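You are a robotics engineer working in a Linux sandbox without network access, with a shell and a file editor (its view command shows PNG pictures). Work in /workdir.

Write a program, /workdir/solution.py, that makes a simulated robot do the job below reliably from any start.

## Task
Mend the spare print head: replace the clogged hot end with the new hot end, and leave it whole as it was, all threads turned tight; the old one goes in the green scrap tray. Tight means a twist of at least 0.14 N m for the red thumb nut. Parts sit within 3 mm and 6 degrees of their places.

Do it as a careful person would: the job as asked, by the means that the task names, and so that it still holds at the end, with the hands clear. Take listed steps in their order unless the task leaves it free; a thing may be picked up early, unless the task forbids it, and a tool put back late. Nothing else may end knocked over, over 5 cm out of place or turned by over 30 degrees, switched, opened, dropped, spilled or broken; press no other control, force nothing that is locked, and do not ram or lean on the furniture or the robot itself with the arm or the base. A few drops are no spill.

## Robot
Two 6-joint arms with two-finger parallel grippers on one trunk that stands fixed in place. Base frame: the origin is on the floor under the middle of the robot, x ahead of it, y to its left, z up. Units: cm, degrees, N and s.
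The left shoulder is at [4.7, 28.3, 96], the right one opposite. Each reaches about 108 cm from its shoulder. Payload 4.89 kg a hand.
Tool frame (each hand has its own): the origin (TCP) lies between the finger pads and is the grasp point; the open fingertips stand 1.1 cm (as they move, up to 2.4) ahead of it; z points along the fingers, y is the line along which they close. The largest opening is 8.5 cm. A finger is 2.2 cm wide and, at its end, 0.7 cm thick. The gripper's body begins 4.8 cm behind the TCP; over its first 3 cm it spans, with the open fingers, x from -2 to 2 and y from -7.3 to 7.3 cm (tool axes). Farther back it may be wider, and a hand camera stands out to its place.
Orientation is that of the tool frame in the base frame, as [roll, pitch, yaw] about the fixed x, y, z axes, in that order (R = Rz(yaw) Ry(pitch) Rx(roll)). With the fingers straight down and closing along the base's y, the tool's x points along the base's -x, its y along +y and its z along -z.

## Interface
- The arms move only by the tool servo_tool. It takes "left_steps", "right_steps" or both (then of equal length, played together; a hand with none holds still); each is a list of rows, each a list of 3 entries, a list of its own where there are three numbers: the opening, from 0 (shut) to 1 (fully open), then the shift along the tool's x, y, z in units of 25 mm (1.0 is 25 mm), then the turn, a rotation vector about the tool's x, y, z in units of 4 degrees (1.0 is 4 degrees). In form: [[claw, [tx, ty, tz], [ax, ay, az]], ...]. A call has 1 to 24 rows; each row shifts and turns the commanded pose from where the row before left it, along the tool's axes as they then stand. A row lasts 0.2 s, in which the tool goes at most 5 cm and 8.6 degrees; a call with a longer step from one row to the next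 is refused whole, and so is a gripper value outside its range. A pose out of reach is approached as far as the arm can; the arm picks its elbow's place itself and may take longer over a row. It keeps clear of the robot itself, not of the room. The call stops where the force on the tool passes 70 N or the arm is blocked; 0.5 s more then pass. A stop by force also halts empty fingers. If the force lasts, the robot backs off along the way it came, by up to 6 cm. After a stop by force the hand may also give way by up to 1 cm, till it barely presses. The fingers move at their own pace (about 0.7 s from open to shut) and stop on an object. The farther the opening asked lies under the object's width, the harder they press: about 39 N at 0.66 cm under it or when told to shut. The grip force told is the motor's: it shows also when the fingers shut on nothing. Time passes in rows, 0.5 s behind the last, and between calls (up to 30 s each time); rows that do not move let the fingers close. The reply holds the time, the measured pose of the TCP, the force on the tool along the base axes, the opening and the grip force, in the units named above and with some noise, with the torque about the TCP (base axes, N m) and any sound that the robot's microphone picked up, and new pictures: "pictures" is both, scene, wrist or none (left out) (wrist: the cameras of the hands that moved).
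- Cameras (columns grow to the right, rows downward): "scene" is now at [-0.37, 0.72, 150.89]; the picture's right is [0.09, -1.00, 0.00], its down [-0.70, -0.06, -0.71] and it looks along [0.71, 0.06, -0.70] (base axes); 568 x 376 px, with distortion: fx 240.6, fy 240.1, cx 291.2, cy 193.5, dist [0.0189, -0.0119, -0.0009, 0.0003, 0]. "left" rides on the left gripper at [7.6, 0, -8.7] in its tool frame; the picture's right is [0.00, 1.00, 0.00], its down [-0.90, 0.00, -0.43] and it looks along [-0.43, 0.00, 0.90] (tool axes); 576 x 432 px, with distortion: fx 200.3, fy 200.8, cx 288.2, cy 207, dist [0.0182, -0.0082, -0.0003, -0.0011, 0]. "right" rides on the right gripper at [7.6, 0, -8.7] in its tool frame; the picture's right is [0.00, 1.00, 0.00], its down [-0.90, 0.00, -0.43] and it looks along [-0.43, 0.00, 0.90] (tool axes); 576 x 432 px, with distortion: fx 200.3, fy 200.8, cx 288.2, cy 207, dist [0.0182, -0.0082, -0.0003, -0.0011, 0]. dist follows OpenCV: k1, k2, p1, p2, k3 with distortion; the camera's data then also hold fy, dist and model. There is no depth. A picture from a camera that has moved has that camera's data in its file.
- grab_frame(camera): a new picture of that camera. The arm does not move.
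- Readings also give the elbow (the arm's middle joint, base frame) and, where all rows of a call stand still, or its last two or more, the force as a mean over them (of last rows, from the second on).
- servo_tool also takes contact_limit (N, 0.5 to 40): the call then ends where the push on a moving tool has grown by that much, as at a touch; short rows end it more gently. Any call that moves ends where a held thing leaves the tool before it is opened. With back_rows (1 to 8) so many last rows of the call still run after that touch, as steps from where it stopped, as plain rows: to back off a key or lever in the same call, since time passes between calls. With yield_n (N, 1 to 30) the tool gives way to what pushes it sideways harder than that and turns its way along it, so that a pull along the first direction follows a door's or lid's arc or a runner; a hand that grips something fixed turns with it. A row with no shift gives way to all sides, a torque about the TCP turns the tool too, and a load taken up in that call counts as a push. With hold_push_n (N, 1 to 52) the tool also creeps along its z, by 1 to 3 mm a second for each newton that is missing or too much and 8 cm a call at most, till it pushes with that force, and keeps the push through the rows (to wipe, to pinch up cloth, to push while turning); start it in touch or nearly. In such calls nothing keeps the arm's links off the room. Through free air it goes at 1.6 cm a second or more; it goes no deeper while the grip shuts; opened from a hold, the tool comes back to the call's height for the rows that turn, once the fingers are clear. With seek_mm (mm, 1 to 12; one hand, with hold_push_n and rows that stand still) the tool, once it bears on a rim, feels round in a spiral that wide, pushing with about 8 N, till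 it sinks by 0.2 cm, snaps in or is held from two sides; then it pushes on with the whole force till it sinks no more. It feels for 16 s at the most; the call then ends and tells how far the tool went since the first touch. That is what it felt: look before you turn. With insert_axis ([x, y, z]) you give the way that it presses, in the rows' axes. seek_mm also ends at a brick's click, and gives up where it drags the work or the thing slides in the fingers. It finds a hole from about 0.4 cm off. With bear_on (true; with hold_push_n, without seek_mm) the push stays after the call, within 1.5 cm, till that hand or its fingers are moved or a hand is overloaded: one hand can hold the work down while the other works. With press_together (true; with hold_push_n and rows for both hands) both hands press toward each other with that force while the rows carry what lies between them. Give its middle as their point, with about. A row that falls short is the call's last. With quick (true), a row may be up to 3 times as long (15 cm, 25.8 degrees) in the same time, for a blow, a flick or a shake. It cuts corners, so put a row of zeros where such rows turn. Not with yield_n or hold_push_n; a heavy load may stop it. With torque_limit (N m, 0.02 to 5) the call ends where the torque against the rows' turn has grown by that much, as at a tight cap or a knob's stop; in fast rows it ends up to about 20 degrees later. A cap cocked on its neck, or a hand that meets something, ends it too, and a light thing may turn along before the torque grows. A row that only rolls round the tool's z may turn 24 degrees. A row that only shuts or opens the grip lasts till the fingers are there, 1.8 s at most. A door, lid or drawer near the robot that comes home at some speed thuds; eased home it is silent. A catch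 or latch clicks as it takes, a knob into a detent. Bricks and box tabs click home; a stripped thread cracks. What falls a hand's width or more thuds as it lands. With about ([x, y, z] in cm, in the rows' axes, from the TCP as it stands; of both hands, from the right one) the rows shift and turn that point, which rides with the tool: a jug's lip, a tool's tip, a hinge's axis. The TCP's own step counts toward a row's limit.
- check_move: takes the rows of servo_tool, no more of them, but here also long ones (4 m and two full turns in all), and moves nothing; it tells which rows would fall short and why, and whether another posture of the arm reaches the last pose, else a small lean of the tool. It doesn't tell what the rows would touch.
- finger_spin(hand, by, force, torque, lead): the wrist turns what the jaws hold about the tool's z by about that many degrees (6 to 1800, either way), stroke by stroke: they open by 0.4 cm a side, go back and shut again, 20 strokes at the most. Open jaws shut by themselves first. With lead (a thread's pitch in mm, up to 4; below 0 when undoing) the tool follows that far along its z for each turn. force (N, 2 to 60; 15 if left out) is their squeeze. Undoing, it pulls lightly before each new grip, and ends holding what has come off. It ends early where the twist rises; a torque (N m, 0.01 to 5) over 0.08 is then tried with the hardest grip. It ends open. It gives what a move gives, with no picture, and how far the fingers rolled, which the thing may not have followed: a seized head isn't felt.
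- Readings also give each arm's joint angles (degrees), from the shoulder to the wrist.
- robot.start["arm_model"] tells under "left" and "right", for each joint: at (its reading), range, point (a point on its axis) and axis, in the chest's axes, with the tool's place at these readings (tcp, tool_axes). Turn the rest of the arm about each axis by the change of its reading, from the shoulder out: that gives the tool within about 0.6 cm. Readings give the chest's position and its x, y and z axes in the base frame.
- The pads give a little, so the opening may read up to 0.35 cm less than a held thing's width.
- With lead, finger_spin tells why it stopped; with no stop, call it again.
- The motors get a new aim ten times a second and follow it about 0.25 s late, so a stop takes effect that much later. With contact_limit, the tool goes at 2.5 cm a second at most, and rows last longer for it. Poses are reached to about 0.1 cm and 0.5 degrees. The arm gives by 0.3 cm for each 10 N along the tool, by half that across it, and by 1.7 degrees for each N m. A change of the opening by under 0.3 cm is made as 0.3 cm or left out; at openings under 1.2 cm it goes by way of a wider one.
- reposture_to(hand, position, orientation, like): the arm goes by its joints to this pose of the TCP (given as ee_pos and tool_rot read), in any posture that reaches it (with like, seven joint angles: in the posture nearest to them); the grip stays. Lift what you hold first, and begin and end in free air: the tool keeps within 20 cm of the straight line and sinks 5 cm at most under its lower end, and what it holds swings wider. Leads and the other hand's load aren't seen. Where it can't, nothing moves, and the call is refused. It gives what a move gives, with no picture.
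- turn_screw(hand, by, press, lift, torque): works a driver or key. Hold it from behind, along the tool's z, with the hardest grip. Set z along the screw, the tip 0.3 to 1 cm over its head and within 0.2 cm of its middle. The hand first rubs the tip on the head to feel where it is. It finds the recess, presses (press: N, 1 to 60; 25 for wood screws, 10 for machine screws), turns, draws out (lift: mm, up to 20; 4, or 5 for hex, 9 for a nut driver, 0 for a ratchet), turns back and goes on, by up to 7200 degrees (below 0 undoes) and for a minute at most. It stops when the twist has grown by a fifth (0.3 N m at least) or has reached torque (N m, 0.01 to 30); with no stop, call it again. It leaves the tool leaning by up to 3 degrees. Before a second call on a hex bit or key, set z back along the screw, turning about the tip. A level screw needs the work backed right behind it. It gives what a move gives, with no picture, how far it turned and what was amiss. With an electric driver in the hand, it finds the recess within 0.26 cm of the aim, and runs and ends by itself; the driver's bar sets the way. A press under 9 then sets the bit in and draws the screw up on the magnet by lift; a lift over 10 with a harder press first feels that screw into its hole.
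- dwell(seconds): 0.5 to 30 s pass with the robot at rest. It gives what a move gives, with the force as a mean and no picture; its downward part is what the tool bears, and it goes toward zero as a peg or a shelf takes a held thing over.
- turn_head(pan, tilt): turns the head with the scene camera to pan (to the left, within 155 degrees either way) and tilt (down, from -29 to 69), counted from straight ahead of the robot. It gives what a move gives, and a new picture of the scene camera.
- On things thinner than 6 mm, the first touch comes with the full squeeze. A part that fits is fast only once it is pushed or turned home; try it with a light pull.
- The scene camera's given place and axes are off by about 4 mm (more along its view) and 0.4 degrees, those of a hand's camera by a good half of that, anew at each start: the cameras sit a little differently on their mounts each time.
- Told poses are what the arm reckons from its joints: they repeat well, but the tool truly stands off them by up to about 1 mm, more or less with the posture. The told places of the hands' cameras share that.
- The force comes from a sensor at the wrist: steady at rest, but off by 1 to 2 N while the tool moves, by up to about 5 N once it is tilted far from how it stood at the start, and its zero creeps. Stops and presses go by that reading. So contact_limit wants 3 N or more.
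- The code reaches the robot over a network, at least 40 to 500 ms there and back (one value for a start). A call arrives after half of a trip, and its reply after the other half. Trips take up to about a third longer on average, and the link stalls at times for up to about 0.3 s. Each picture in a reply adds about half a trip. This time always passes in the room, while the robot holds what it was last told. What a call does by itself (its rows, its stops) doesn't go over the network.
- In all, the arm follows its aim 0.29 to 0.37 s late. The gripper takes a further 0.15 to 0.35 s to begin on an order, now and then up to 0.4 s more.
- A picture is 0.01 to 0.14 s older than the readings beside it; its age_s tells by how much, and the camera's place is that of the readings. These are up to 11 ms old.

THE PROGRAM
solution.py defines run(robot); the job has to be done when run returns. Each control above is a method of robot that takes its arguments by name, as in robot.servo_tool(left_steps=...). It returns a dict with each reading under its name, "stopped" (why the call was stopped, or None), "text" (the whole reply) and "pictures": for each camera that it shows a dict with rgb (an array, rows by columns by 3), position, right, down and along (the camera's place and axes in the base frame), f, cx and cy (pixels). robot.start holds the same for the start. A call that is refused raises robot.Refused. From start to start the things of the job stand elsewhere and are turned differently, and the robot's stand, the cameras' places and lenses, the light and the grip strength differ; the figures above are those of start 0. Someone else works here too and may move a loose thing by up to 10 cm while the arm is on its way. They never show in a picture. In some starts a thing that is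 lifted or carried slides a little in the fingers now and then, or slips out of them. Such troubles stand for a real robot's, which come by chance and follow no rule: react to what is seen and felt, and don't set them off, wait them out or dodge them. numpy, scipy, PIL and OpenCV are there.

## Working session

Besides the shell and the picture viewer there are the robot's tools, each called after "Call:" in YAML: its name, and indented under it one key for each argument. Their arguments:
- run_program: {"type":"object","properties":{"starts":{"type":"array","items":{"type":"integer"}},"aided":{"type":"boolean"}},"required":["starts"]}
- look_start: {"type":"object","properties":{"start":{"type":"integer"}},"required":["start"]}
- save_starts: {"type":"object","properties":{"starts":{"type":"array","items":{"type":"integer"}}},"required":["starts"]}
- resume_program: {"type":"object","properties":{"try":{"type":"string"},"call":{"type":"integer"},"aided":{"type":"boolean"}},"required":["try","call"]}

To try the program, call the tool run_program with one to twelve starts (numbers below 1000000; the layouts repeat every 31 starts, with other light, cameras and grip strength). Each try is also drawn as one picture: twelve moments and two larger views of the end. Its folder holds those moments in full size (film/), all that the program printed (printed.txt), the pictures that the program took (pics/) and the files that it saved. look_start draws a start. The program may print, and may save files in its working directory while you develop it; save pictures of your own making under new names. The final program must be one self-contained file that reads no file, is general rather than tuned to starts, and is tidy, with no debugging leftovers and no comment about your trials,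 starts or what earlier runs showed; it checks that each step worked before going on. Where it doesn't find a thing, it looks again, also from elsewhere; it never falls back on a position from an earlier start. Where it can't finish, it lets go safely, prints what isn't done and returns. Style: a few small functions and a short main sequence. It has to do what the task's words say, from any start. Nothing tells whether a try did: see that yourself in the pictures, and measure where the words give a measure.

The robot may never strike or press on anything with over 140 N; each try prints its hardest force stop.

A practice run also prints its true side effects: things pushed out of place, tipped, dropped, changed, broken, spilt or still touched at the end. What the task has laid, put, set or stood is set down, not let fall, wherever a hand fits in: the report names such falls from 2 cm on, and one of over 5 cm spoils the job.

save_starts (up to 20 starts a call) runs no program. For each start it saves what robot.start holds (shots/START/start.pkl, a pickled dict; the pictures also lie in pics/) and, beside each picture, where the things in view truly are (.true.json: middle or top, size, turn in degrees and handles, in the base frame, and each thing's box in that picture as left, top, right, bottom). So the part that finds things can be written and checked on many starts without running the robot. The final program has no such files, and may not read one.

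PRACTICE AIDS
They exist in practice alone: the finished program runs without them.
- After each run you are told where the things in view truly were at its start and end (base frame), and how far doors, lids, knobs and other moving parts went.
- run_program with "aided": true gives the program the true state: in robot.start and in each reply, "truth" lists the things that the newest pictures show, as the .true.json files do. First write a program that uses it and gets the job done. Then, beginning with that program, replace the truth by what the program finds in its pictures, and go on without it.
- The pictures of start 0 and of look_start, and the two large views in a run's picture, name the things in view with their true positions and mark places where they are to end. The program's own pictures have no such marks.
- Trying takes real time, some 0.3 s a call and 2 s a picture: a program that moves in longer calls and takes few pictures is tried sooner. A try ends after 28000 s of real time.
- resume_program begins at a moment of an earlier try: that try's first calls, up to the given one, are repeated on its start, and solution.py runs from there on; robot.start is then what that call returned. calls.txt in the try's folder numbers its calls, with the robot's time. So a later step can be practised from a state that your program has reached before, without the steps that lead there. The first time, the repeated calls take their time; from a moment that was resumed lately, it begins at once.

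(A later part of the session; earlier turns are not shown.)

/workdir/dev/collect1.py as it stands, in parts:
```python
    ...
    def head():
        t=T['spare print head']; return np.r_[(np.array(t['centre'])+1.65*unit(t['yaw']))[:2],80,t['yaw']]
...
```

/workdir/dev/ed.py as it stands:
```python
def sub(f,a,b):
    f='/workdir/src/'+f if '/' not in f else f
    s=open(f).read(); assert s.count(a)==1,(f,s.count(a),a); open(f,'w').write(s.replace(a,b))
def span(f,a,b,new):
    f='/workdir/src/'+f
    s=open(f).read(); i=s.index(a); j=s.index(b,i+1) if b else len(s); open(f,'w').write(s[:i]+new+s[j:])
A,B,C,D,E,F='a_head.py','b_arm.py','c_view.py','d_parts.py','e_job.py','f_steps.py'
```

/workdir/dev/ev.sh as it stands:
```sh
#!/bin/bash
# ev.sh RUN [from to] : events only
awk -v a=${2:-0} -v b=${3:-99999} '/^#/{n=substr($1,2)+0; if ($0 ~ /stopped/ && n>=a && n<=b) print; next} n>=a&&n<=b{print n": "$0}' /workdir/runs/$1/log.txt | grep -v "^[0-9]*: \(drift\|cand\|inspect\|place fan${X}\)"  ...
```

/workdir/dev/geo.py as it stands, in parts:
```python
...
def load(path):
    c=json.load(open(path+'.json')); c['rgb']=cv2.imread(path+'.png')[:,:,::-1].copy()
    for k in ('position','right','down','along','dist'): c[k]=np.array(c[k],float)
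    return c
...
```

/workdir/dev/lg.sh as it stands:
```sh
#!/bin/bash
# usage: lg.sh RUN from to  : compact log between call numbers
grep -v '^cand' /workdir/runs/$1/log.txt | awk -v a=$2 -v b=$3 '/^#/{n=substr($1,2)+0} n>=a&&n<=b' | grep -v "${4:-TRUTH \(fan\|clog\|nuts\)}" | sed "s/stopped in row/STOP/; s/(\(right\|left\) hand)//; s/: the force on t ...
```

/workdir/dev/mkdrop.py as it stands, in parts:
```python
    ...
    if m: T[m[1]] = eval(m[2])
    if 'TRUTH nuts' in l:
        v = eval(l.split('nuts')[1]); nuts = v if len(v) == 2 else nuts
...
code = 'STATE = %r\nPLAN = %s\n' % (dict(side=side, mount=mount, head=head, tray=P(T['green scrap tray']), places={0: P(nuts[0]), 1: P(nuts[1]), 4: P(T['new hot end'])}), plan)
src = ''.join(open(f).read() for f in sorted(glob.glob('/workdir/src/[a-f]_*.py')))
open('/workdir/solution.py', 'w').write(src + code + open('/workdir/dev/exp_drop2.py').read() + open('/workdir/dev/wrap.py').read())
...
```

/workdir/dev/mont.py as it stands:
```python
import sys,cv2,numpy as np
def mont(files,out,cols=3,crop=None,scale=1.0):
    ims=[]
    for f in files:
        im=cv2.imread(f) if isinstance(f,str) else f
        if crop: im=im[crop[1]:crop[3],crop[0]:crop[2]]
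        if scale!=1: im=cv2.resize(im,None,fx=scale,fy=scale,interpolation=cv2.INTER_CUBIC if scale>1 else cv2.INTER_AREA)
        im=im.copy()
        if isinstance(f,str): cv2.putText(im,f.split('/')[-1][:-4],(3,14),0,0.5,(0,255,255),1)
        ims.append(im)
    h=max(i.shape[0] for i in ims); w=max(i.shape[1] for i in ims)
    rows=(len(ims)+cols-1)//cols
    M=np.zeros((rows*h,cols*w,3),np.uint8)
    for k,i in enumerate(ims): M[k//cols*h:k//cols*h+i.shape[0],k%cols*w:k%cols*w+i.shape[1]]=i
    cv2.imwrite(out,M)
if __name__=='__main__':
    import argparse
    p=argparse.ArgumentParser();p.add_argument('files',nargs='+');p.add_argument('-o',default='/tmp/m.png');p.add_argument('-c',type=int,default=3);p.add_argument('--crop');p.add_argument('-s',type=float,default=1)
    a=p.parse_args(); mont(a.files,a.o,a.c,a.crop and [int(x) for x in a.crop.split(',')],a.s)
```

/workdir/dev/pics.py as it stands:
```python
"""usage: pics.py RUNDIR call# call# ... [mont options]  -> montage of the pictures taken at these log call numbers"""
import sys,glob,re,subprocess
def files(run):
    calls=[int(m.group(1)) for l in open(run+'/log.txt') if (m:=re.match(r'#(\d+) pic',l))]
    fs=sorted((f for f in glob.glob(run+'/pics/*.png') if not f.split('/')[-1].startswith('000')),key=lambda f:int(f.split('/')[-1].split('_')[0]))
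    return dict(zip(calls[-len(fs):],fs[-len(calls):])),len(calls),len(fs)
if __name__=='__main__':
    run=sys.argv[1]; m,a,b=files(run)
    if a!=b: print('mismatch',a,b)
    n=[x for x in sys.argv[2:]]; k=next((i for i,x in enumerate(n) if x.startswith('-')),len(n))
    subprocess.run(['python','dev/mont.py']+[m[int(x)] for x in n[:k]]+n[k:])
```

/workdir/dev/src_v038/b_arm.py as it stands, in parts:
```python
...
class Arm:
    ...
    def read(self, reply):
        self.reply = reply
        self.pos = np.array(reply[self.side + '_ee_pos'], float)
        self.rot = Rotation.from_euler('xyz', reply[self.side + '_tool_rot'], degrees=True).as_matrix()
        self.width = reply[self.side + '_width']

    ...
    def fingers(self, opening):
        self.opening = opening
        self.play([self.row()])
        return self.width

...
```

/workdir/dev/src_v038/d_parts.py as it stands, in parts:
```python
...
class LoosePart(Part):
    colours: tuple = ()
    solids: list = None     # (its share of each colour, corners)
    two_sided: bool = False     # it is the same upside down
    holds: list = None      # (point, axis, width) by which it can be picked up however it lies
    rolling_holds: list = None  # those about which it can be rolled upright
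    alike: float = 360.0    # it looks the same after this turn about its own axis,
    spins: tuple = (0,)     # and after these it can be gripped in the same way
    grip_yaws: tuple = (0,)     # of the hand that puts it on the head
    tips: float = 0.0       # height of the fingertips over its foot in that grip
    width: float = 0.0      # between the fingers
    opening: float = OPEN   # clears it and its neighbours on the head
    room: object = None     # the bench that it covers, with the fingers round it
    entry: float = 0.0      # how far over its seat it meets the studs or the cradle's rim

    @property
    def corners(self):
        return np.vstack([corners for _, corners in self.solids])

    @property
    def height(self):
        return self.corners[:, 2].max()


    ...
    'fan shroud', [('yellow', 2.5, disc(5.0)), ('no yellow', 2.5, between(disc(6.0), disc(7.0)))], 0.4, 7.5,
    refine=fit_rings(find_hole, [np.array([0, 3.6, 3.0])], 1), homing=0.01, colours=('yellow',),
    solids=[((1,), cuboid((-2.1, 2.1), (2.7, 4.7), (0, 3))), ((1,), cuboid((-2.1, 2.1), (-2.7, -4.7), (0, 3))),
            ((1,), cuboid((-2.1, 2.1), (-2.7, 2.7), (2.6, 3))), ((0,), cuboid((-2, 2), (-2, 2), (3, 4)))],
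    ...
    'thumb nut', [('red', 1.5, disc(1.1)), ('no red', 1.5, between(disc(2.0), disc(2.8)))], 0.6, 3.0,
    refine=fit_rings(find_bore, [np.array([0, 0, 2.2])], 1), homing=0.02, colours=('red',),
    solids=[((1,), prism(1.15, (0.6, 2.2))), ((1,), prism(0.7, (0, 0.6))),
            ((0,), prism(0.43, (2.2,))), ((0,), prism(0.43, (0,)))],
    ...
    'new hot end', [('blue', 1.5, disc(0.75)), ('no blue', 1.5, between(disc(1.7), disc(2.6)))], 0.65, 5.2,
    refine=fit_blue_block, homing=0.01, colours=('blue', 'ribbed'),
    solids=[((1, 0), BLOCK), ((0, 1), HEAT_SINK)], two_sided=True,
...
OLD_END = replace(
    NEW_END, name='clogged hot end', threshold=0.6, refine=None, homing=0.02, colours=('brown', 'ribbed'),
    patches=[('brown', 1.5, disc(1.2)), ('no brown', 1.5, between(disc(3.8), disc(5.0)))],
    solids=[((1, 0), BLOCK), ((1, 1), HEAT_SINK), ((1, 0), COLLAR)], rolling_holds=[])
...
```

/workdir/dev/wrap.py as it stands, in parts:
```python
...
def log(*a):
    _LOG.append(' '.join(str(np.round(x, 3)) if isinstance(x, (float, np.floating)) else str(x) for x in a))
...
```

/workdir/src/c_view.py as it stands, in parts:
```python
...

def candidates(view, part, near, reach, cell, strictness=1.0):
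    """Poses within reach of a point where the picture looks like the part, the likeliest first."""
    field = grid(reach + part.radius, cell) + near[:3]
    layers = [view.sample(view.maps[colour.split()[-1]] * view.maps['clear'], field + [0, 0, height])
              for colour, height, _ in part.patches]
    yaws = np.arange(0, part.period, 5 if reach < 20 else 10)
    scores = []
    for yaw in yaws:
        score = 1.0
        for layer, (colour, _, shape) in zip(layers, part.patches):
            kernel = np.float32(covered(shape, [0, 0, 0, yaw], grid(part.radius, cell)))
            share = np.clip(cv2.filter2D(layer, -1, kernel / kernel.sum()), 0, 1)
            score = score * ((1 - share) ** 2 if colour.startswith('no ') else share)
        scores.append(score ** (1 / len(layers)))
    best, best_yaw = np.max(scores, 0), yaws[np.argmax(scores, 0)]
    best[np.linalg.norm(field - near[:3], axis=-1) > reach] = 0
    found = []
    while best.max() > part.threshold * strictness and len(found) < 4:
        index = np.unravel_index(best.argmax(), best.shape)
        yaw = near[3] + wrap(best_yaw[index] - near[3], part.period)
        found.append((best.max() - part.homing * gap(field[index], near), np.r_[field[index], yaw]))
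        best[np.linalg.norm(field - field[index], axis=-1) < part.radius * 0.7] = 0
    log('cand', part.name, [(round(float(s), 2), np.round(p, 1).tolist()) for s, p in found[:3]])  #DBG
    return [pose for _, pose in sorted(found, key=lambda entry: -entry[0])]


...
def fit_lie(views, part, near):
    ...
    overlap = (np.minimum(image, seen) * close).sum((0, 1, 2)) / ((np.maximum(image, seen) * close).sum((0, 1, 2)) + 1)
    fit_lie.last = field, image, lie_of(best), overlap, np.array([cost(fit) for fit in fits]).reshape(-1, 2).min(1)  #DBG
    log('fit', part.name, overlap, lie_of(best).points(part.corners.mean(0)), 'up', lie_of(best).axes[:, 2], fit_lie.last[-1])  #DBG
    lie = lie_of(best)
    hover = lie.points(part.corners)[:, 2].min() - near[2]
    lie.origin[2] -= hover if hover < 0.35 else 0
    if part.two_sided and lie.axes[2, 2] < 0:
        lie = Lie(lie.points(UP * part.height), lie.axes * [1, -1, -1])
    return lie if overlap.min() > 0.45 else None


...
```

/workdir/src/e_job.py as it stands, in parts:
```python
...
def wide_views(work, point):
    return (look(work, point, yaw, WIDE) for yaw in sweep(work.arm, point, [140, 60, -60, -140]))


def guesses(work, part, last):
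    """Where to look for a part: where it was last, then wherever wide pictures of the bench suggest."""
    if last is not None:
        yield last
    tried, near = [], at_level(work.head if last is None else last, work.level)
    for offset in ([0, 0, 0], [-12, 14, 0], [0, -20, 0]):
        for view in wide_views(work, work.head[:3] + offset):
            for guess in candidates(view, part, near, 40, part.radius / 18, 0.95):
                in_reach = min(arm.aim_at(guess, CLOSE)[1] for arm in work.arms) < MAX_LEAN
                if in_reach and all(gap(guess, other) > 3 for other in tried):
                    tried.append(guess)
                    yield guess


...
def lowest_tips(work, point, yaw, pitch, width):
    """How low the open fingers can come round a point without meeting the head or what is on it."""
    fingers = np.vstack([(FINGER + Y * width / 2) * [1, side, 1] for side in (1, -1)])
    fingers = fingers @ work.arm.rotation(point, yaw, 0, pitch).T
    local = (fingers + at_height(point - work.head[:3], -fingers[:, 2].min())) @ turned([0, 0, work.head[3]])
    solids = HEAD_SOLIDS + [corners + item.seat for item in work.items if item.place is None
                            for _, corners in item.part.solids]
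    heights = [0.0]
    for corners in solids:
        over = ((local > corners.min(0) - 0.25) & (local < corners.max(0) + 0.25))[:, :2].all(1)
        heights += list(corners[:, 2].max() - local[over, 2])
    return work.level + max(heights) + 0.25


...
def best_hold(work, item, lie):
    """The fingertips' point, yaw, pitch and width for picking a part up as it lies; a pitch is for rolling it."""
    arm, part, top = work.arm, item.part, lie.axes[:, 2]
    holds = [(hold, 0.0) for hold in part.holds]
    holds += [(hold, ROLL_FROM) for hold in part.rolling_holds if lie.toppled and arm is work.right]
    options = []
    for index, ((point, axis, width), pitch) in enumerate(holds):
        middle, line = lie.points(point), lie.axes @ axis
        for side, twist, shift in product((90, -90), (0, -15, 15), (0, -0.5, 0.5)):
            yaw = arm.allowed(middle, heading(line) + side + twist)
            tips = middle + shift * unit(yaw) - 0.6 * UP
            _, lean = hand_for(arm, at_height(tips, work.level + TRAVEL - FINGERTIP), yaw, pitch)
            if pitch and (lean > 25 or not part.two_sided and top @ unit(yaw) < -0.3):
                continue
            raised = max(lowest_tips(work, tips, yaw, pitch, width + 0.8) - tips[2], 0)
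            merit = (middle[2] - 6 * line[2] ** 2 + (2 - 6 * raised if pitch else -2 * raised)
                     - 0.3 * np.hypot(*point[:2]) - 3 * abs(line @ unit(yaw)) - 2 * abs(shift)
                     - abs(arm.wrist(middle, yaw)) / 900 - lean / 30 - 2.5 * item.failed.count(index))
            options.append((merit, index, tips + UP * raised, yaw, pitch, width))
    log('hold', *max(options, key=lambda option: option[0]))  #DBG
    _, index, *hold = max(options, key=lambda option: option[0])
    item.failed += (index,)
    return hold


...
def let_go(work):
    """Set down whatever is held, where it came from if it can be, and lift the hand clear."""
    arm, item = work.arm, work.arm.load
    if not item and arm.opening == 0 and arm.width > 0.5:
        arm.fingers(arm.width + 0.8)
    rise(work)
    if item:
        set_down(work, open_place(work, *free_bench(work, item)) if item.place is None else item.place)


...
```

```bash
cd /workdir && W=190 dev/ev.sh 041_start24 14 | sed 's/TRUTH nuts//' | cut -c1-160 | head -90
```

```text
14:  [((78.3, -11.4, 88.4), 61.0, 0), ((72.5, -10.9, 81.1), 14.0, 0)]
15:  [((81.3, -2.8, 88.5), -142.0, 6), ((72.5, -10.9, 81.1), 14.0, 0)]
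16: T clogged hot end ((78.7, -1.6, 83.0), -21.0, 0)
16:  [((92.7, -16.8, 81.1), 105.0, 90), ((72.5, -10.9, 81.1), 14.0, 0)]
17: THROWN thumb nut drop
17: STEP fetch thumb nut
31: fit thumb nut [0.51] [98.54 2.82 80.78] up [-0.98 0.17 -0.04] [1980.95 1897.61 2007.15 1893.52]
41: hold 80.309 2 [98.08 2.9 80.45] 170.304 0.0 2.2
44: T pliers ((104.1, 0.6, 80.8), -29.0, 1)
44: T half printed block ((96.5, 9.6, 80.6), -17.0, 0)
44: TROUBLE the fingers did not shut on the thumb nut
44: STEP fetch thumb nut
#45 t421.1 l n4 [97.23, 3.14, 87.82] [-177.9, 21.9, 170.9] j6 5.9 w 0.0 F [0.3, -1.4, 0.9] Mz 0.07 STOP
45: TROUBLE the left arm was stopped: STOP
45: STEP fetch thumb nut
57: fit thumb nut [0.51] [98.44 2.29 80.8 ] up [-1. 0.02 0.02] [1742.75 1680.18 1739.73 1662.09]
67: hold 80.19 6 [98.27 2.29 80.44] 88.875 0.0 2.2
#69 t474.5 l n23 cl3.5} [97.34, 2.57, 84.07] [157.9, 5.5, 87.8] j6 -75.6 w 4.39 F [0.1, -1.3, 0.8] Mz 0.1 STOP
69: TROUBLE the fingers met something on their way down
69: STEP fetch thumb nut
81: fit thumb nut [0.51] [98.49 2.24 80.73] up [-1. 0.09 0.02] [1734.7 1676.77 1725.6 1667.09]
91: hold 79.721 3 [98.03 2.28 80.47] 175.186 0.0 2.2
94: T pliers ((104.3, 1.0, 80.8), -21.0, 3)
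94: TROUBLE the fingers did not shut on the thumb nut
94: STEP fetch thumb nut
95: T pliers ((104.2, 1.2, 80.8), -22.0, 1)
107: fit thumb nut [0.51] [97.91 2.63 80.79] up [ 0.51 -0.86 0. ] [1602.57 1536.75 1605.48 1537.55]
117: hold 80.234 4 [98.15 2.23 80.47] 120.825 0.0 2.2
120: T pliers ((104.5, 1.2, 80.8), -28.0, 1)
120: T half printed block ((96.7, 9.9, 80.6), -8.0, 0)
120: TROUBLE the fingers did not shut on the thumb nut
```

```bash
cd /workdir && python - <<'E'
import re,glob,numpy as np,collections
R=collections.defaultdict(list)
for f in sorted(glob.glob('runs/0[34][0-9]_*/log.txt')):
    for l in open(f):
        m=re.match(r'fit (.*?) \[(.*?)\] \[(.*?)\] up \[(.*?)\] \[(.*?)\]',l)
        if m:
            v=[list(map(float,m[i].split())) for i in (2,3,4,5)]
            R[m[1]].append((min(v[0]),v[0],min(v[3]),f[5:17],v[1],v[2]))
for k,v in R.items():
    v.sort(); print(k,len(v),'median',v[len(v)//2][:3],'cost pct',np.percentile([x[2] for x in v],[50,90,97,100]).round())
    for x in v[:9]: print('   ',x[1:])
E
grep "^cand thumb" runs/041_start24/log.txt | head -12 | cut -c1-200
```

```text
new hot end 112 median (0.77, [0.86, 0.77], 11.78) cost pct [ 13.  36.  94. 683.]
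    ([0.38, 0.06], 682.65, '038_start2/l', [96.63, 17.34, 82.14], [0.42, 0.52, 0.75])
    ([0.86, 0.49], 33.42, '038_start28/', [97.07, -19.19, 81.31], [-0.16, 0.11, 0.98])
    ([0.85, 0.5], 33.45, '038_start28/', [96.91, -19.11, 81.3], [-0.16, 0.1, 0.98])
    ([0.86, 0.51], 31.66, '038_start28/', [97.34, -19.2, 81.32], [0.16, -0.09, -0.98])
    ([0.87, 0.52], 31.31, '038_start28/', [96.91, -19.11, 81.27], [-0.18, 0.09, 0.98])
    ([0.88, 0.68], 28.74, '033_start0/l', [84.1, 4.41, 81.29], [0.04, -0.06, -1.0])
    ([0.73, 0.69], 51.6, '036_start0/l', [77.55, -9.0, 83.13], [0.21, 0.04, -0.98])
    ([0.75, 0.69], 52.6, '038_start16/', [77.87, 4.69, 83.6], [0.21, 0.19, 0.96])
    ([0.77, 0.69], 129.3, '032_start23/', [70.9, 6.9, 81.26], [0.57, -0.81, -0.14])
clogged hot end 25 median (0.7, [0.7, 0.74], 131.59) cost pct [146. 242. 278. 329.]
    ([0.6, 0.68], 258.69, '037_start9/l', [65.52, 14.95, 81.19], [-0.7, -0.72, -0.01])
    ([0.63, 0.67], 225.66, '038_start27/', [68.79, 25.3, 81.22], [-0.69, -0.72, 0.01])
    ([0.63, 0.7], 182.28, '038_start26/', [58.3, 14.78, 81.39], [-0.71, -0.69, 0.13])
    ([0.63, 0.73], 188.49, '037_start43/', [72.13, 7.69, 81.33], [-0.72, -0.69, 0.08])
    ([0.63, 0.73], 253.51, '038_start4/l', [65.14, 22.12, 81.23], [-0.7, -0.72, 0.01])
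    ([0.66, 0.68], 163.13, '038_start21/', [61.57, 3.96, 81.36], [-0.7, -0.71, 0.09])
    ([0.66, 0.7], 160.47, '038_start24/', [61.81, 11.23, 81.37], [-0.71, -0.69, 0.12])
    ([0.68, 0.71], 145.68, '037_start37/', [65.12, 7.62, 81.4], [-0.71, -0.7, 0.06])
    ([0.68, 0.72], 328.68, '032_start23/', [69.29, 17.78, 81.3], [-0.7, -0.71, 0.01])
fan shroud 64 median (0.85, [0.85], 48.02) cost pct [  37.   51.  166. 1294.]
    ([0.39], 1294.06, '036_start0/l', [87.73, -6.28, 83.43], [0.97, 0.23, 0.02])
    ([0.65], 168.19, '036_start0/l', [76.52, -0.85, 83.37], [1.0, 0.05, -0.08])
    ([0.79], 48.32, '036_start0/l', [75.63, -1.06, 84.69], [0.25, -0.03, 0.97])
    ([0.8], 82.03, '033_start0/l', [72.91, -7.72, 83.68], [0.95, 0.3, 0.13])
    ([0.81], 79.37, '033_start0/l', [72.88, -7.73, 83.68], [0.95, 0.3, 0.13])
    ([0.81], 81.37, '033_start0/l', [72.91, -7.72, 83.77], [0.94, 0.29, 0.15])
    ([0.82], 41.42, '036_start0/l', [95.53, -6.41, 82.32], [0.01, -0.0, 1.0])
    ([0.82], 165.93, '038_start30/', [82.58, -0.58, 81.83], [0.08, 0.09, -0.99])
    ([0.83], 49.6, '035_start0/l', [88.97, -9.09, 82.01], [0.01, 1.0, 0.01])
thumb nut 160 median (0.82, [0.82], 79.64) cost pct [  74.   86.  174. 1894.]
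    ([0.51], 1536.75, '041_start24/', [97.91, 2.63, 80.79], [0.51, -0.86, 0.0])
    ([0.51], 1662.09, '041_start24/', [98.44, 2.29, 80.8], [-1.0, 0.02, 0.02])
    ([0.51], 1667.09, '041_start24/', [98.49, 2.24, 80.73], [-1.0, 0.09, 0.02])
    ([0.51], 1893.52, '041_start24/', [98.54, 2.82, 80.78], [-0.98, 0.17, -0.04])
    ([0.77], 101.64, '033_start0/l', [94.05, -21.86, 80.86], [0.0, -0.01, -1.0])
    ([0.79], 174.12, '040_start30/', [86.36, 13.04, 82.75], [0.43, -0.52, 0.73])
    ([0.8], 76.34, '036_start0/l', [79.51, 0.94, 81.35], [0.04, 0.05, -1.0])
    ([0.8], 85.24, '032_start0/l', [87.17, -6.3, 81.13], [-0.0, -0.02, 1.0])
    ([0.8], 85.26, '032_start0/l', [87.33, -6.31, 81.14], [0.02, 0.02, 1.0])
cand thumb nut [(0.94, [78.5, -11.4, 79.9, 60.0])]
cand thumb nut []
cand thumb nut [(0.68, [72.5, -10.8, 79.9, -140.0]), (0.38, [96.5, 3.8, 79.9, -140.0]), (0.13, [73.2, 24.5, 79.9, -140.0])]
cand thumb nut []
cand thumb nut [(0.66, [104.1, 3.3, 79.9, -140.0]), (0.66, [101.8, 0.5, 79.9, -140.0]), (0.7, [99.6, 6.8, 79.9, -140.0])]
cand thumb nut [(0.68, [105.0, 3.0, 79.9, 85.0]), (0.71, [99.7, 6.3, 79.9, 85.0]), (0.67, [103.4, -0.2, 79.9, 85.0])]
cand thumb nut [(0.67, [105.1, 3.0, 79.9, 85.0]), (0.7, [99.5, 6.4, 79.9, 85.0]), (0.67, [103.4, -0.2, 79.9, 85.0])]
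cand thumb nut [(0.67, [104.8, 3.7, 79.9, 80.0]), (0.7, [99.0, 6.3, 79.9, 80.0]), (0.73, [97.5, 2.6, 79.9, 80.0])]
```

```bash
cd /workdir && python - <<'E'
exec(open('dev/ed.py').read())
sub(C,"def candidates(view, part, near, reach, cell, strictness=1.0):","def candidates(view, part, near, reach, cell, margin=0.0):")
sub(C,"best.max() > part.threshold * strictness and","best.max() > part.threshold + margin and")
sub(C,"    return lie if overlap.min() > 0.45 else None","    return lie if all(overlap > part.overlaps) else None")
sub(D,"""    solids: list = None     # (its share""","""    overlaps: tuple = ()    # how well each of them has to match its shape
    solids: list = None     # (its share""")
sub(D,"homing=0.01, colours=('yellow',),","homing=0.01,\n    colours=('yellow',), overlaps=(0.55,),")
sub(D,"homing=0.02, colours=('red',),","homing=0.02,\n    colours=('red',), overlaps=(0.66,),")
sub(D,"homing=0.01, colours=('blue', 'ribbed'),","homing=0.01, colours=('blue', 'ribbed'), overlaps=(0.55, 0.33),")
sub(D,"threshold=0.6, refine=None, homing=0.02, colours=('brown', 'ribbed'),","threshold=0.6, refine=None, homing=0.02,\n    colours=('brown', 'ribbed'), overlaps=(0.45, 0.45),")
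span(E,"        for view in wide_views(work, work.head[:3] + offset):","                in_reach =","""        for margin, view in product((0.17, -0.03), wide_views(work, work.head[:3] + offset)):
            for guess in candidates(view, part, near, 40, part.radius / 18, margin):
""")
E
python dev/mkdrop.py 038_start24 "[(0,'drop'),(1,'drop'),(0,'drop'),(1,'drop'),(0,'drop'),(1,'drop'),(2,'drop'),(3,'drop'),(3,'drop'),(3,'drop')]" | cut -c1-20
```

```text
call 157 STATE = {'s
PLAN = [(0,'drop'),(
```

Call:
resume_program:
  try: "runs/038_start24"
  call: 157
  aided: true

```text
start 24: the program ran to its end; ended at 798 s after 265 calls; force stops 0; side effects: ph nut0 is still touched; picture: runs/042_start24/film.png
truly, at the start (base frame, cm): spare print head middle [76.5, -0.8, 83.0], turned -23.0 degrees; new hot end middle [79.9, -18.0, 81.1], turned 151.0 degrees; fan shroud middle [78.1, -1.5, 83.6], turned -23.0 degrees; red thumb nut middle [76.7, -4.8, 85.7], turned -23.0 degrees; red thumb nut middle [79.5, 1.9, 85.7], turned -23.0 degrees; clogged hot end middle [78.6, -1.7, 83.0], turned -23.0 degrees; green scrap tray top [61.5, 11.3, 80.4], turned -45.0 degrees; cross screwdriver middle [62.9, 46.0, 92.5], turned 39.0 degrees; green scrap tray middle [61.5, 11.3, 81.1], turned -45.0 degrees; red spare gear middle [70.7, 26.2, 80.7], turned -5.0 degrees; blue spare gear middle [77.1, 24.7, 80.7], turned -25.0 degrees; yellow spare gear middle [77.8, 18.4, 80.7], turned -45.0 degrees; yellow filament offcut middle [77.9, 29.9, 80.1], turned -37.0 degrees
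truly, at the end (base frame, cm): spare print head middle [76.7, -0.6, 83.0], turned -20.0 degrees; new hot end middle [79.9, -18.0, 81.1], turned 151.0 degrees; fan shroud middle [78.4, -1.2, 83.6], turned -20.0 degrees; red thumb nut middle [75.0, -1.3, 84.9], turned -20.0 degrees; red thumb nut middle [93.6, -20.0, 81.1], turned -128.0 degrees; clogged hot end middle [78.8, -1.4, 83.0], turned -20.0 degrees; green scrap tray top [61.5, 11.3, 80.4], turned -45.0 degrees; printed case lid middle [85.9, 12.4, 80.8], turned -41.0 degrees; green scrap tray middle [61.5, 11.3, 81.1], turned -45.0 degrees; yellow spare gear middle [77.8, 18.4, 80.7], turned -45.0 degrees; half printed block middle [96.5, 9.5, 80.6], turned -17.0 degrees; dryer start button middle [93.9, 17.6, 84.5], slid to -0.0 (shut 0.0, open 0.2); dryer heat dial middle [88.8, 21.7, 84.2], turned to 0.0 degrees (shut 0.0, open 240.0); blue spare gear middle [77.1, 24.7, 80.7], turned -25.0 degrees; pliers middle [103.9, 0.4, 80.8], turned -37.0 degrees; red spare gear middle [70.7, 26.2, 80.7], turned -5.0 degrees
truly, parts that move: dryer start button slides from 0 (shut) to 2 (open) mm: -0 at the start, -0 to -0 on the way, -0 at the end; dryer heat dial turns from 0 (shut) to 240 (open) degrees: 0 at the start, 0 to 0 on the way, 0 at the end
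thumb nut drop True calls 17 51 place [ 78.74 -11.17  79.92 159.46]
throw trouble the fingers did not shut on the thumb nut
thumb nut drop True calls 62 71 place [68.03 -7.04 79.92 14.04]
thumb nut drop True calls 86 120 place [ 74.32 -10.    79.92 159.77]
thumb nut drop True calls 135 191 place [ 93.69 -19.98  79.92  91.98]
fetch: the fingers did not shut on the thumb nut
fetch: the right arm was stopped: stopped in row 2 (right hand): the held thing left the tool; the commanded pose is now the measured one
fetch: the fingers did not shut on the thumb nut
fetch: the right arm was stopped: stopped in row 2 (right hand): the held thing left the tool; the commanded pose is now the measured one
fetch: the fingers did not shut on the thumb nut
thumb nut drop False calls 206 265 place [ 75.48  -0.18  84.88 172.7 ]
calls 265 time 797.7 cpu 23
```

```bash
cd /workdir && W=190 dev/ev.sh 042_start24 48 64 | sed 's/TRUTH nuts//' | cut -c1-160 | head -20; echo ...; W=190 dev/ev.sh 042_start24 204 | sed 's/TRUTH nuts//' | cut -c1-160 | head -50; dev/lg.sh 042_start24 222 228 | grep "^#" | cut -c1-200; grep -n "^#2[01][0-9] pic" runs/042_start24/log.txt | tr '\n' ' '
```

```text
51: fit thumb nut [0.85] [ 78.72 -11.16 80.86] up [-0.02 0.02 1. ] [ 40.03 167.37 70. 164.91]
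51: STEP fetch thumb nut
59: fit thumb nut [0.87] [ 72.54 -10.82 80.84] up [0.01 0.01 1. ] [ 27.87 161.58 56.03 161.83]
61:  [((78.6, -11.2, 81.1), 105.0, 0), ((68.0, -7.1, 81.1), 14.0, 0)]
62: THROWN thumb nut drop
62: STEP fetch thumb nut
...
204:  [((73.9, -0.8, 88.6), 2.0, 24), ((93.6, -20.0, 81.1), -128.0, 0)]
205: T fan shroud ((78.1, -1.4, 83.6), -21.0, 0)
205:  [((74.5, -2.2, 85.2), -17.0, 96), ((93.6, -20.0, 81.1), -128.0, 0)]
206: THROWN thumb nut drop
206: STEP fetch thumb nut
214: fit thumb nut [0.87] [74.62 -1.93 85.21] up [-0.39 -0.91 -0.12] [248.74 61.99 255.48 62.35]
222: hold 83.696 12 [74.25 -2.82 84.95] 247.459 -22.0 2.2
#224 t735.8 r n10 cl3.5} [73.96, -3.66, 87.78] [180.0, 22.1, -112.6] j6 -51.2 w 3.56 F [0.2, -0.3, 1.1] Mz 0.01 STOP
224:  [((74.5, -2.2, 85.0), -22.0, 93), ((93.6, -20.0, 81.1), -128.0, 0)]
225: T spare print head ((76.6, -0.7, 83.0), -21.0, 0)
225: T fan shroud ((78.2, -1.3, 83.6), -21.0, 0)
225: T clogged hot end ((78.7, -1.5, 83.0), -20.0, 0)
225:  [((74.6, -2.0, 85.0), -22.0, 104), ((93.6, -20.0, 81.1), -128.0, 0)]
225: TROUBLE the fingers did not shut on the thumb nut
225: STEP fetch thumb nut
#226 t738.7 r n2 [73.92, -3.66, 90.23] [179.9, 22.0, -112.7] j6 -51.2 w 0.0 F [-0.2, -0.4, 0.0] Mz -0.04 STOP
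226:  [((74.7, -2.0, 85.0), -23.0, 99), ((93.6, -20.0, 81.1), -128.0, 0)]
226: TROUBLE the right arm was stopped: STOP
226: STEP fetch thumb nut
234: fit thumb nut [0.86] [74.83 -1.76 84.99] up [-0.5 -0.85 -0.16] [276.4 75.59 290.51 75.04]
242: hold 81.915 6 [74.75 -1.9 85.77] 149.684 0.0 2.2
245: T spare print head ((76.7, -0.6, 83.0), -20.0, 0)
245: T fan shroud ((78.4, -1.2, 83.6), -20.0, 0)
245: T clogged hot end ((78.8, -1.4, 83.0), -20.0, 0)
245:  [((75.0, -1.3, 84.9), -20.0, 90), ((93.6, -20.0, 81.1), -128.0, 0)]
245: TROUBLE the fingers did not shut on the thumb nut
245: STEP fetch thumb nut
#246 t769.7 r n2 [74.71, -1.88, 90.28] [179.8, -0.2, 149.8] j6 50.7 w 0.0 F [-0.5, 0.5, -0.1] Mz -0.02 STOP
246: TROUBLE the right arm was stopped: STOP
246: STEP fetch thumb nut
254: fit thumb nut [0.84] [75.15 -1.05 84.94] up [-0.35 -0.93 0.06] [291.47 85.05 302.66 83.33]
262: hold 81.732 4 [74.99 -1.48 85.77] 250.415 0.0 2.2
265: TROUBLE the fingers did not shut on the thumb nut
#222 pic right
#223 t732.7 r n13  [73.93, -3.66, 90.74] [180.0, 22.1, -112.6] j6 -51.2 w 3.56 F [0.4, -0.2, 0.1] Mz -0.01  aim [-0.03  0.    0.02]
#224 t735.8 r n10 cl3.5} [73.96, -3.66, 87.78] [180.0, 22.1, -112.6] j6 -51.2 w 3.56 F [0.2, -0.3, 1.1] Mz 0.01 STOP 10  force
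#225 t737.6 r n1  [73.84, -3.73, 88.05] [179.8, 22.0, -112.7] j6 -51.3 w 0.0 F [-4.2, -2.6, 5.8] Mz 0.0  aim [ 0.12  0.07 -0.27]
#226 t738.7 r n2  [73.92, -3.66, 90.23] [179.9, 22.0, -112.7] j6 -51.2 w 0.0 F [-0.2, -0.4, 0.0] Mz -0.04 STOP 2 : the held thing left the tool; the commanded pose is now the measured one aim [0.04 0.
#227 t741.1 r n7  [69.17, 2.86, 91.45] [-179.8, 0.0, -33.9] j6 -120.7 w 8.48 F [-0.3, 0.5, -0.4] Mz -0.01  aim [ 0.01 -0.03 -0.03]
#228 pic right
377:#208 pic right 381:#210 pic right 384:#212 pic right 387:#214 pic right 391:#216 pic right 394:#218 pic right 
```

```bash
cd /workdir && python - <<'E'
exec(open('dev/ed.py').read())
sub(E,"(0, -15, 15), (0, -0.5, 0.5)):","(0, -15, 15), (0, -0.5, 0.5, -0.9, 0.9)):")
sub(E,"(2 - 6 * raised if pitch else -2 * raised)\n","(2 - 6 * raised if pitch else -raised) - 3 * raised ** 2\n")
sub(E,"    return work.level + max(heights) + 0.25","    return work.level + max(heights) + 0.2")
sub(E,"""    if not item and arm.opening == 0 and arm.width > 0.5:
        arm.fingers(arm.width + 0.8)
""","""    if not item and arm.opening == 0:
        arm.fingers(max(arm.width + 0.8, 1.3))
""")
s=open('dev/mkdrop.py').read()
s=s.replace("src = ''.join","code += (sys.argv[3] + '\\n') if len(sys.argv) > 3 else ''\nsrc = ''.join")
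open('dev/mkdrop.py','w').write(s)
E
python dev/mkdrop.py 038_start24 "[(0,'fetch'),(1,'drop'),(2,'drop'),(3,'drop'),(3,'drop'),(3,'drop')]" "STATE['places'].update({0:(74.5,-2.2,80,0),1:(93.6,-20,80,0)})" | cut -c1-20
```

```text
call 157 STATE = {'s
PLAN = [(0,'fetch'),
STATE['places'].upda
```

Call:
resume_program:
  try: "runs/042_start24"
  call: 206
  aided: true

```text
start 24: the program ran to its end; ended at 885 s after 276 calls; force stops 0; side effects: none; picture: runs/043_start24/film.png
truly, at the start (base frame, cm): spare print head middle [76.5, -0.8, 83.0], turned -23.0 degrees; new hot end middle [79.9, -18.0, 81.1], turned 151.0 degrees; fan shroud middle [78.1, -1.5, 83.6], turned -23.0 degrees; red thumb nut middle [76.7, -4.8, 85.7], turned -23.0 degrees; red thumb nut middle [79.5, 1.9, 85.7], turned -23.0 degrees; clogged hot end middle [78.6, -1.7, 83.0], turned -23.0 degrees; green scrap tray top [61.5, 11.3, 80.4], turned -45.0 degrees; cross screwdriver middle [62.9, 46.0, 92.5], turned 39.0 degrees; green scrap tray middle [61.5, 11.3, 81.1], turned -45.0 degrees; red spare gear middle [70.7, 26.2, 80.7], turned -5.0 degrees; blue spare gear middle [77.1, 24.7, 80.7], turned -25.0 degrees; yellow spare gear middle [77.8, 18.4, 80.7], turned -45.0 degrees; yellow filament offcut middle [77.9, 29.9, 80.1], turned -37.0 degrees
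truly, at the end (base frame, cm): spare print head middle [76.5, -0.7, 83.0], turned -21.0 degrees; new hot end middle [79.9, -18.0, 81.1], turned 151.0 degrees; fan shroud middle [90.0, -9.3, 82.0], turned 98.0 degrees; red thumb nut middle [74.8, -15.7, 81.1], turned 104.0 degrees; red thumb nut middle [72.5, -10.9, 81.1], turned 14.0 degrees; clogged hot end middle [61.2, 11.8, 81.5], turned -40.0 degrees; green scrap tray top [61.2, 11.7, 80.4], turned -42.0 degrees; green scrap tray middle [61.2, 11.7, 81.1], turned -42.0 degrees; red spare gear middle [70.7, 26.2, 80.7], turned -5.0 degrees; yellow spare gear middle [80.4, 22.6, 80.7], turned -46.0 degrees; blue spare gear middle [76.5, 27.9, 80.7], turned -14.0 degrees; yellow filament offcut middle [77.9, 29.9, 80.1], turned -37.0 degrees; printed case lid middle [86.5, 12.8, 80.8], turned -43.0 degrees; dryer heat dial middle [88.8, 21.7, 84.2], turned to 0.0 degrees (shut 0.0, open 240.0); cross screwdriver middle [62.9, 46.0, 92.5], turned 39.0 degrees; wiping cloth middle [45.5, 62.2, 91.3], its own corners [[28.5, 62.5, 91.3], [44.6, 45.6, 91.4], [61.7, 61.8, 91.3], [45.6, 78.6, 91.3]], 100% lying open
truly, parts that move: dryer start button slides from 0 (shut) to 2 (open) mm: -0 at the start, -0 to -0 on the way, -0 at the end; dryer heat dial turns from 0 (shut) to 240 (open) degrees: 0 at the start, 0 to 0 on the way, 0 at the end
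fetch True 10
throw trouble the fingers did not shut on the thumb nut
thumb nut drop True calls 31 41 place [ 74.82 -15.67  79.92   0.06]
fan shroud drop True calls 50 96 place [90.1  -9.21 79.92 98.52]
scrap: the fingers met something on their way down
scrap: the fingers met something on their way down
scrap: the fingers met something on their way down
clogged hot end drop True calls 105 174 place [ 61.81  12.92  81.22 -40.06]
clogged hot end drop True calls 190 230 place [ 62.06  12.66  81.23 139.29]
clogged hot end drop True calls 246 276 place [ 61.61  13.01  81.21 -40.06]
calls 276 time 884.5 cpu 27
```

```bash
cd /workdir && W=190 dev/ev.sh 043_start24 100 | sed 's/TRUTH nuts//' | cut -c1-150 | head -70; tail -3 runs/042_start24/calls.txt | cut -c1-100
```

```text
101: T spare print head ((76.5, -0.7, 83.0), -21.0, 0)
101: T clogged hot end ((78.6, -1.5, 83.0), -21.0, 0)
102: T clogged hot end ((78.6, -1.5, 88.3), -21.0, 0)
103: T clogged hot end ((67.2, 3.7, 88.4), -83.0, 5)
104: T clogged hot end ((71.8, 10.9, 81.1), 66.0, 0)
104: T green scrap tray ((61.3, 11.6, 81.1), -43.0, 0)
105: THROWN clogged hot end drop
105: STEP scrap clogged hot end
115: fit clogged hot end [0.74 0.69] [71.66 10.74 81.04] up [ 0.92 -0.39 0. ] [287.08 279.96 286.64 463.83]
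115: hold 81.094 1 [71.61 10.63 80.54] 246.993 0.0 2.4
#117 t618.1 r n22 cl3.5} [71.64, 10.62, 83.89] [180.0, -0.2, -113.1] j6 -37.3 w 3.8 F [-0.2, 0.2, 1.3] Mz 0.0 STOP
117: T green scrap tray ((61.2, 11.6, 81.1), -43.0, 0)
117: TROUBLE the fingers met something on their way down
117: STEP scrap clogged hot end
128: fit clogged hot end [0.68 0.68] [71.63 10.83 81.06] up [ 0.08 -0.04 -1. ] [402.29 402.16 401.99 651.56]
128: hold 81.038 0 [71.58 10.72 80.53] 246.808 0.0 2.4
#130 t639.8 r n22 cl3.5} [71.62, 10.67, 83.9] [-179.9, 0.0, -113.3] j6 -37.1 w 3.76 F [-0.8, 0.0, 0.8] Mz 0.0 STOP
130: TROUBLE the fingers met something on their way down
130: STEP scrap clogged hot end
141: fit clogged hot end [0.69 0.69] [71.63 10.84 81.05] up [ 0.92 -0.38 0. ] [388.63 386.34 389.16 650.91]
141: hold 80.612 5 [70.97 9.25 80.53] 247.436 0.0 2.4
#143 t661.9 r n22 cl3.5} [71.0, 9.26, 83.84] [-180.0, -0.1, -112.6] j6 -38.5 w 3.8 F [-0.6, -0.4, 0.9] Mz 0.0 STOP
143: T green scrap tray ((61.2, 11.7, 81.1), -42.0, 0)
143: TROUBLE the fingers met something on their way down
143: STEP scrap clogged hot end
154: fit clogged hot end [0.67 0.67] [71.62 10.84 81.07] up [ 0.92 -0.39 0.01] [412.68 410.34 412.55 633.37]
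154: hold 80.648 3 [72.2 12.2 80.57] 246.976 0.0 2.4
157: T clogged hot end ((71.7, 11.0, 81.1), 67.0, 0)
158: T clogged hot end ((71.7, 10.9, 82.0), 67.0, 0)
159: T clogged hot end ((71.7, 11.0, 88.4), 67.0, 0)
160: T clogged hot end ((65.5, 8.2, 89.6), -40.0, 1)
162: T clogged hot end ((61.5, 11.7, 88.4), -40.0, 0)
163: T clogged hot end ((61.5, 11.7, 82.5), -40.0, 0)
#164 t700.8 r n17 cl3.5} [62.49, 10.82, 83.24] [-179.9, 0.0, 139.7] j6 73.4 w 2.41 F [-0.2, 0.5, 0.9] Mz -0.01 STOP
164: T clogged hot end ((61.4, 11.7, 81.5), -40.0, 0)
164: lower True -0.017
174: fit clogged hot end [0.65 0.69] [61.19 12.02 81.35] up [-0.65 -0.76 0.1 ] [206.52 169.55 205.42 392.5 ]
182: fit clogged hot end [0.65 0.7 ] [61.2 12.01 81.33] up [-0.65 -0.75 0.11] [207.37 171.95 206.73 395.97]
182: hold 81.193 1 [61.1 12.09 80.75] 139.317 0.0 2.4
185: T clogged hot end ((61.5, 11.7, 81.5), -41.0, 0)
186: T clogged hot end ((61.5, 11.7, 82.5), -41.0, 0)
187: T clogged hot end ((61.5, 11.7, 88.8), -41.0, 0)
188: T clogged hot end ((71.8, 4.1, 89.0), 135.0, 23)
189: T clogged hot end ((74.3, 15.4, 81.1), 144.0, 180)
189: T yellow spare gear ((80.4, 22.6, 80.7), -46.0, 0)
189: T blue spare gear ((76.5, 27.9, 80.7), -14.0, 0)
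190: THROWN clogged hot end drop
190: STEP scrap clogged hot end
210: fit clogged hot end [0.7 0.73] [74.7 15.45 80.87] up [ 0. 0. -1.] [154.78 158.69 154.14 385.03]
210: hold 80.948 0 [74.79 15.38 80.43] 141.527 0.0 2.4
213: T clogged hot end ((74.5, 15.6, 81.1), 142.0, 180)
214: T clogged hot end ((74.5, 15.6, 82.1), 142.0, 180)
215: T clogged hot end ((74.6, 15.6, 88.4), 142.0, 180)
216: T clogged hot end ((66.4, 7.5, 89.6), 140.0, 179)
217: T clogged hot end ((66.3, 7.5, 89.6), 140.0, 179)
218: T clogged hot end ((60.9, 12.0, 88.3), 140.0, 180)
219: T clogged hot end ((60.9, 12.0, 82.5), 140.0, 180)
#220 t794.1 r n17 cl3.5} [61.22, 11.85, 83.33] [180.0, -0.3, 140.1] j6 74.1 w 2.41 F [-0.7, 0.6, 0.3] Mz 0.0 STOP
220: T clogged hot end ((60.9, 12.1, 81.5), 140.0, 180)
220: lower True -0.01
230: fit clogged hot end [0.63 0.74] [61.25 11.92 81.39] up [ 0.66 0.75 -0.1 ] [200.81 167.58 204.09 375.89]
238: fit clogged hot end [0.64 0.74] [61.25 11.92 81.34] up [ 0.64 0.76 -0.11] [201.85 167.48 199.96 374.4 ]
238: hold 81.137 1 [61.34 11.84 80.69] 139.687 0.0 2.4
241: T clogged hot end ((61.0, 12.1, 81.5), 139.0, 180)
242: T clogged hot end ((61.0, 12.1, 82.5), 139.0, 180)
243: T clogged hot end ((61.0, 12.1, 88.9), 140.0, 180)
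244: T clogged hot end ((68.7, 3.7, 88.8), 96.0, 178)
245: T clogged hot end ((67.6, 5.0, 81.1), -1.0, 180)
246: THROWN clogged hot end drop
246: STEP scrap clogged hot end
420 793.8 s servo_tool
421 796.0 s servo_tool
422 797.7 s servo_tool
```

```bash
cd /workdir && grep -h -A12 '"green scrap tray"' shots/0/pics/*scene*.true.json 2>/dev/null | head -5; python - <<'E'
import json,glob
f=glob.glob('shots/0/**/*.true.json',recursive=True)
for g in f[:3]:
    d=json.load(open(g))
    for t in (d if isinstance(d,list) else d.get('things',[])):
        if 'tray' in t['name']: print(t)
E
python dev/pics.py runs/043_start24 109 111 113 115 -c 2
```

```text
{"time_s": 0.0, "things": [{"name": "spare print head", "centre": [74.9, -3.9, 83.0], "size": [13.7, 10.4, 6.0], "yaw": -62.0, "tilt": 0, "foot_top_z": [80.0, 86.0], "box": [298, 176, 337, 200]}, {"name": "new hot end", "centre": [87.7, -9.8, 81.1], "size": [6.2, 2.4, 2.2], "yaw": 175.0, "tilt": 0, "foot_top_z": [80.0, 82.2], "box": [327, 164, 334, 174]}, {"name": "fan shroud", "centre": [75.7, -5.4, 83.6], "size": [4.2, 9.4, 4.0], "yaw": -62.0, "tilt": 0, "foot_top_z": [81.6, 85.6], "box": [312, 174, 331, 194]}, {"name": "red thumb nut", "centre": [72.5, -7.1, 85.7], "size": [2.2, 2.1, 2.2], "yaw": -62.0, "tilt": 0, "foot_top_z": [84.6, 86.8], "box": [323, 180, 329, 187]}, {"name": "red thumb nut", "centre": [78.8, -3.7, 85.7], "size": [2.2, 2.1, 2.2], "yaw": -62.0, "tilt": 0, "foot_top_z": [84.6, 86.8], "box": [314, 170, 320, 177]}, {"name": "clogged hot end", "centre": [75.9, -5.9, 83.0], "size": [6.2, 2.4, 2.2], "yaw": -62.0, "tilt": 0, "foot_top_z": [81.9, 84.1]}, {"name": "green scrap tray", "top": [61.5, 11.3, 80.4], "size": [11.0, 9.0], "yaw": -45.0}, {"name": "cross screwdriver", "centre": [62.9, 46.0, 92.5], "size":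 [20.4, 3.4, 3.1], "yaw": 39.0, "tilt": 0, "foot_top_z": [91.0, 94.1], "handles": [[58.5, 42.4, 92.5]], "box": [176, 167, 196, 198]}, {"name": "green scrap tray", "centre": [61.5, 11.3, 81.1], "size": [12.0, 10.0, 2.2], "yaw": -45.0, "tilt": 0, "foot_top_z": [80.0, 82.2], "box": [258, 193, 297, 225]}, {"name": "red spare gear", "centre": [70.7, 26.2, 80.7], "size": [5.6, 5.6, 1.4], "yaw": -5.0, "tilt": 0, "foot_top_z": [80.0, 81.4], "box": [238, 185, 252, 197]}, {"name": "blue spare gear", "centre": [77.1, 24.7, 80.7], "size": [3.6, 3.6, 1.4], "yaw": -25.0, "tilt": 0, "foot_top_z": [80.0, 81.4], "box": [247, 178, 255, 185]}, {"name": "yellow spare gear", "centre": [77.8, 18.4, 80.7], "size": [4.8, 4.8, 1.4], "yaw": -45.0, "tilt": 0, "foot_top_z": [80.0, 81.4], "box": [260, 176, 272, 186]}, {"name": "yellow filament offcut", "centre": [77.9, 29.9, 80.1], "size": [6.2, 0.6, 0.2], "yaw": -37.0, "tilt": 0, "foot_top_z": [80.0, 80.2]}, {"name": "dryer heat dial", "centre": [88.8, 21.7, 84.2], "handles": [[88.7, 21.6, 84.2]], "moves": "turns", "axis": [0.71, 0.71, 0.0], "pivot": [89.4, 22.3, 84.2], "now": 0.0, "shut_open": [0.0, 240.0], "box": [260, 156, 265, 162]}, {"name": "wiping cloth", "centre": [45.5, 62.2, 91.3], "corners": [[45.6, 78.6, 91.3], [28.5, 62.5, 91.3], [44.6, 45.6, 91.4], [61.7, 61.8, 91.3]], "top_z": 91.5, "own_corners": [[28.5, 62.5, 91.3], [44.6, 45.6, 91.4], [61.7, 61.8, 91.3], [45.6, 78.6, 91.3]], "lies_open": 1.0, "box": [65, 181, 161, 262]}, {"name": "printed case lid", "centre": [85.9, 12.4, 80.8], "size": [12.0, 8.0, 1.6], "yaw": -41.0, "tilt": 0, "foot_top_z": [80.0, 81.6], "box": [266, 159, 297, 181]}]}
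{'name': 'green scrap tray', 'top': [61.5, 11.3, 80.4], 'size': [11.0, 9.0], 'yaw': -45.0}
{'name': 'green scrap tray', 'centre': [61.5, 11.3, 81.1], 'size': [12.0, 10.0, 2.2], 'yaw': -45.0, 'tilt': 0, 'foot_top_z': [80.0, 82.2], 'box': [258, 193, 297, 225]}
{'name': 'green scrap tray', 'top': [61.5, 11.3, 80.4], 'size': [11.0, 9.0], 'yaw': -45.0}
{'name': 'green scrap tray', 'centre': [61.5, 11.3, 81.1], 'size': [12.0, 10.0, 2.2], 'yaw': -45.0, 'tilt': 0, 'foot_top_z': [80.0, 82.2], 'box': [480, 97, 573, 182]}
{'name': 'green scrap tray', 'top': [61.5, 11.3, 80.4], 'size': [11.0, 9.0], 'yaw': -45.0}
{'name': 'green scrap tray', 'centre': [61.5, 11.3, 81.1], 'size': [12.0, 10.0, 2.2], 'yaw': -45.0, 'tilt': 0, 'foot_top_z': [80.0, 82.2], 'box': [189, 152, 263, 225]}
mismatch 96 97
```

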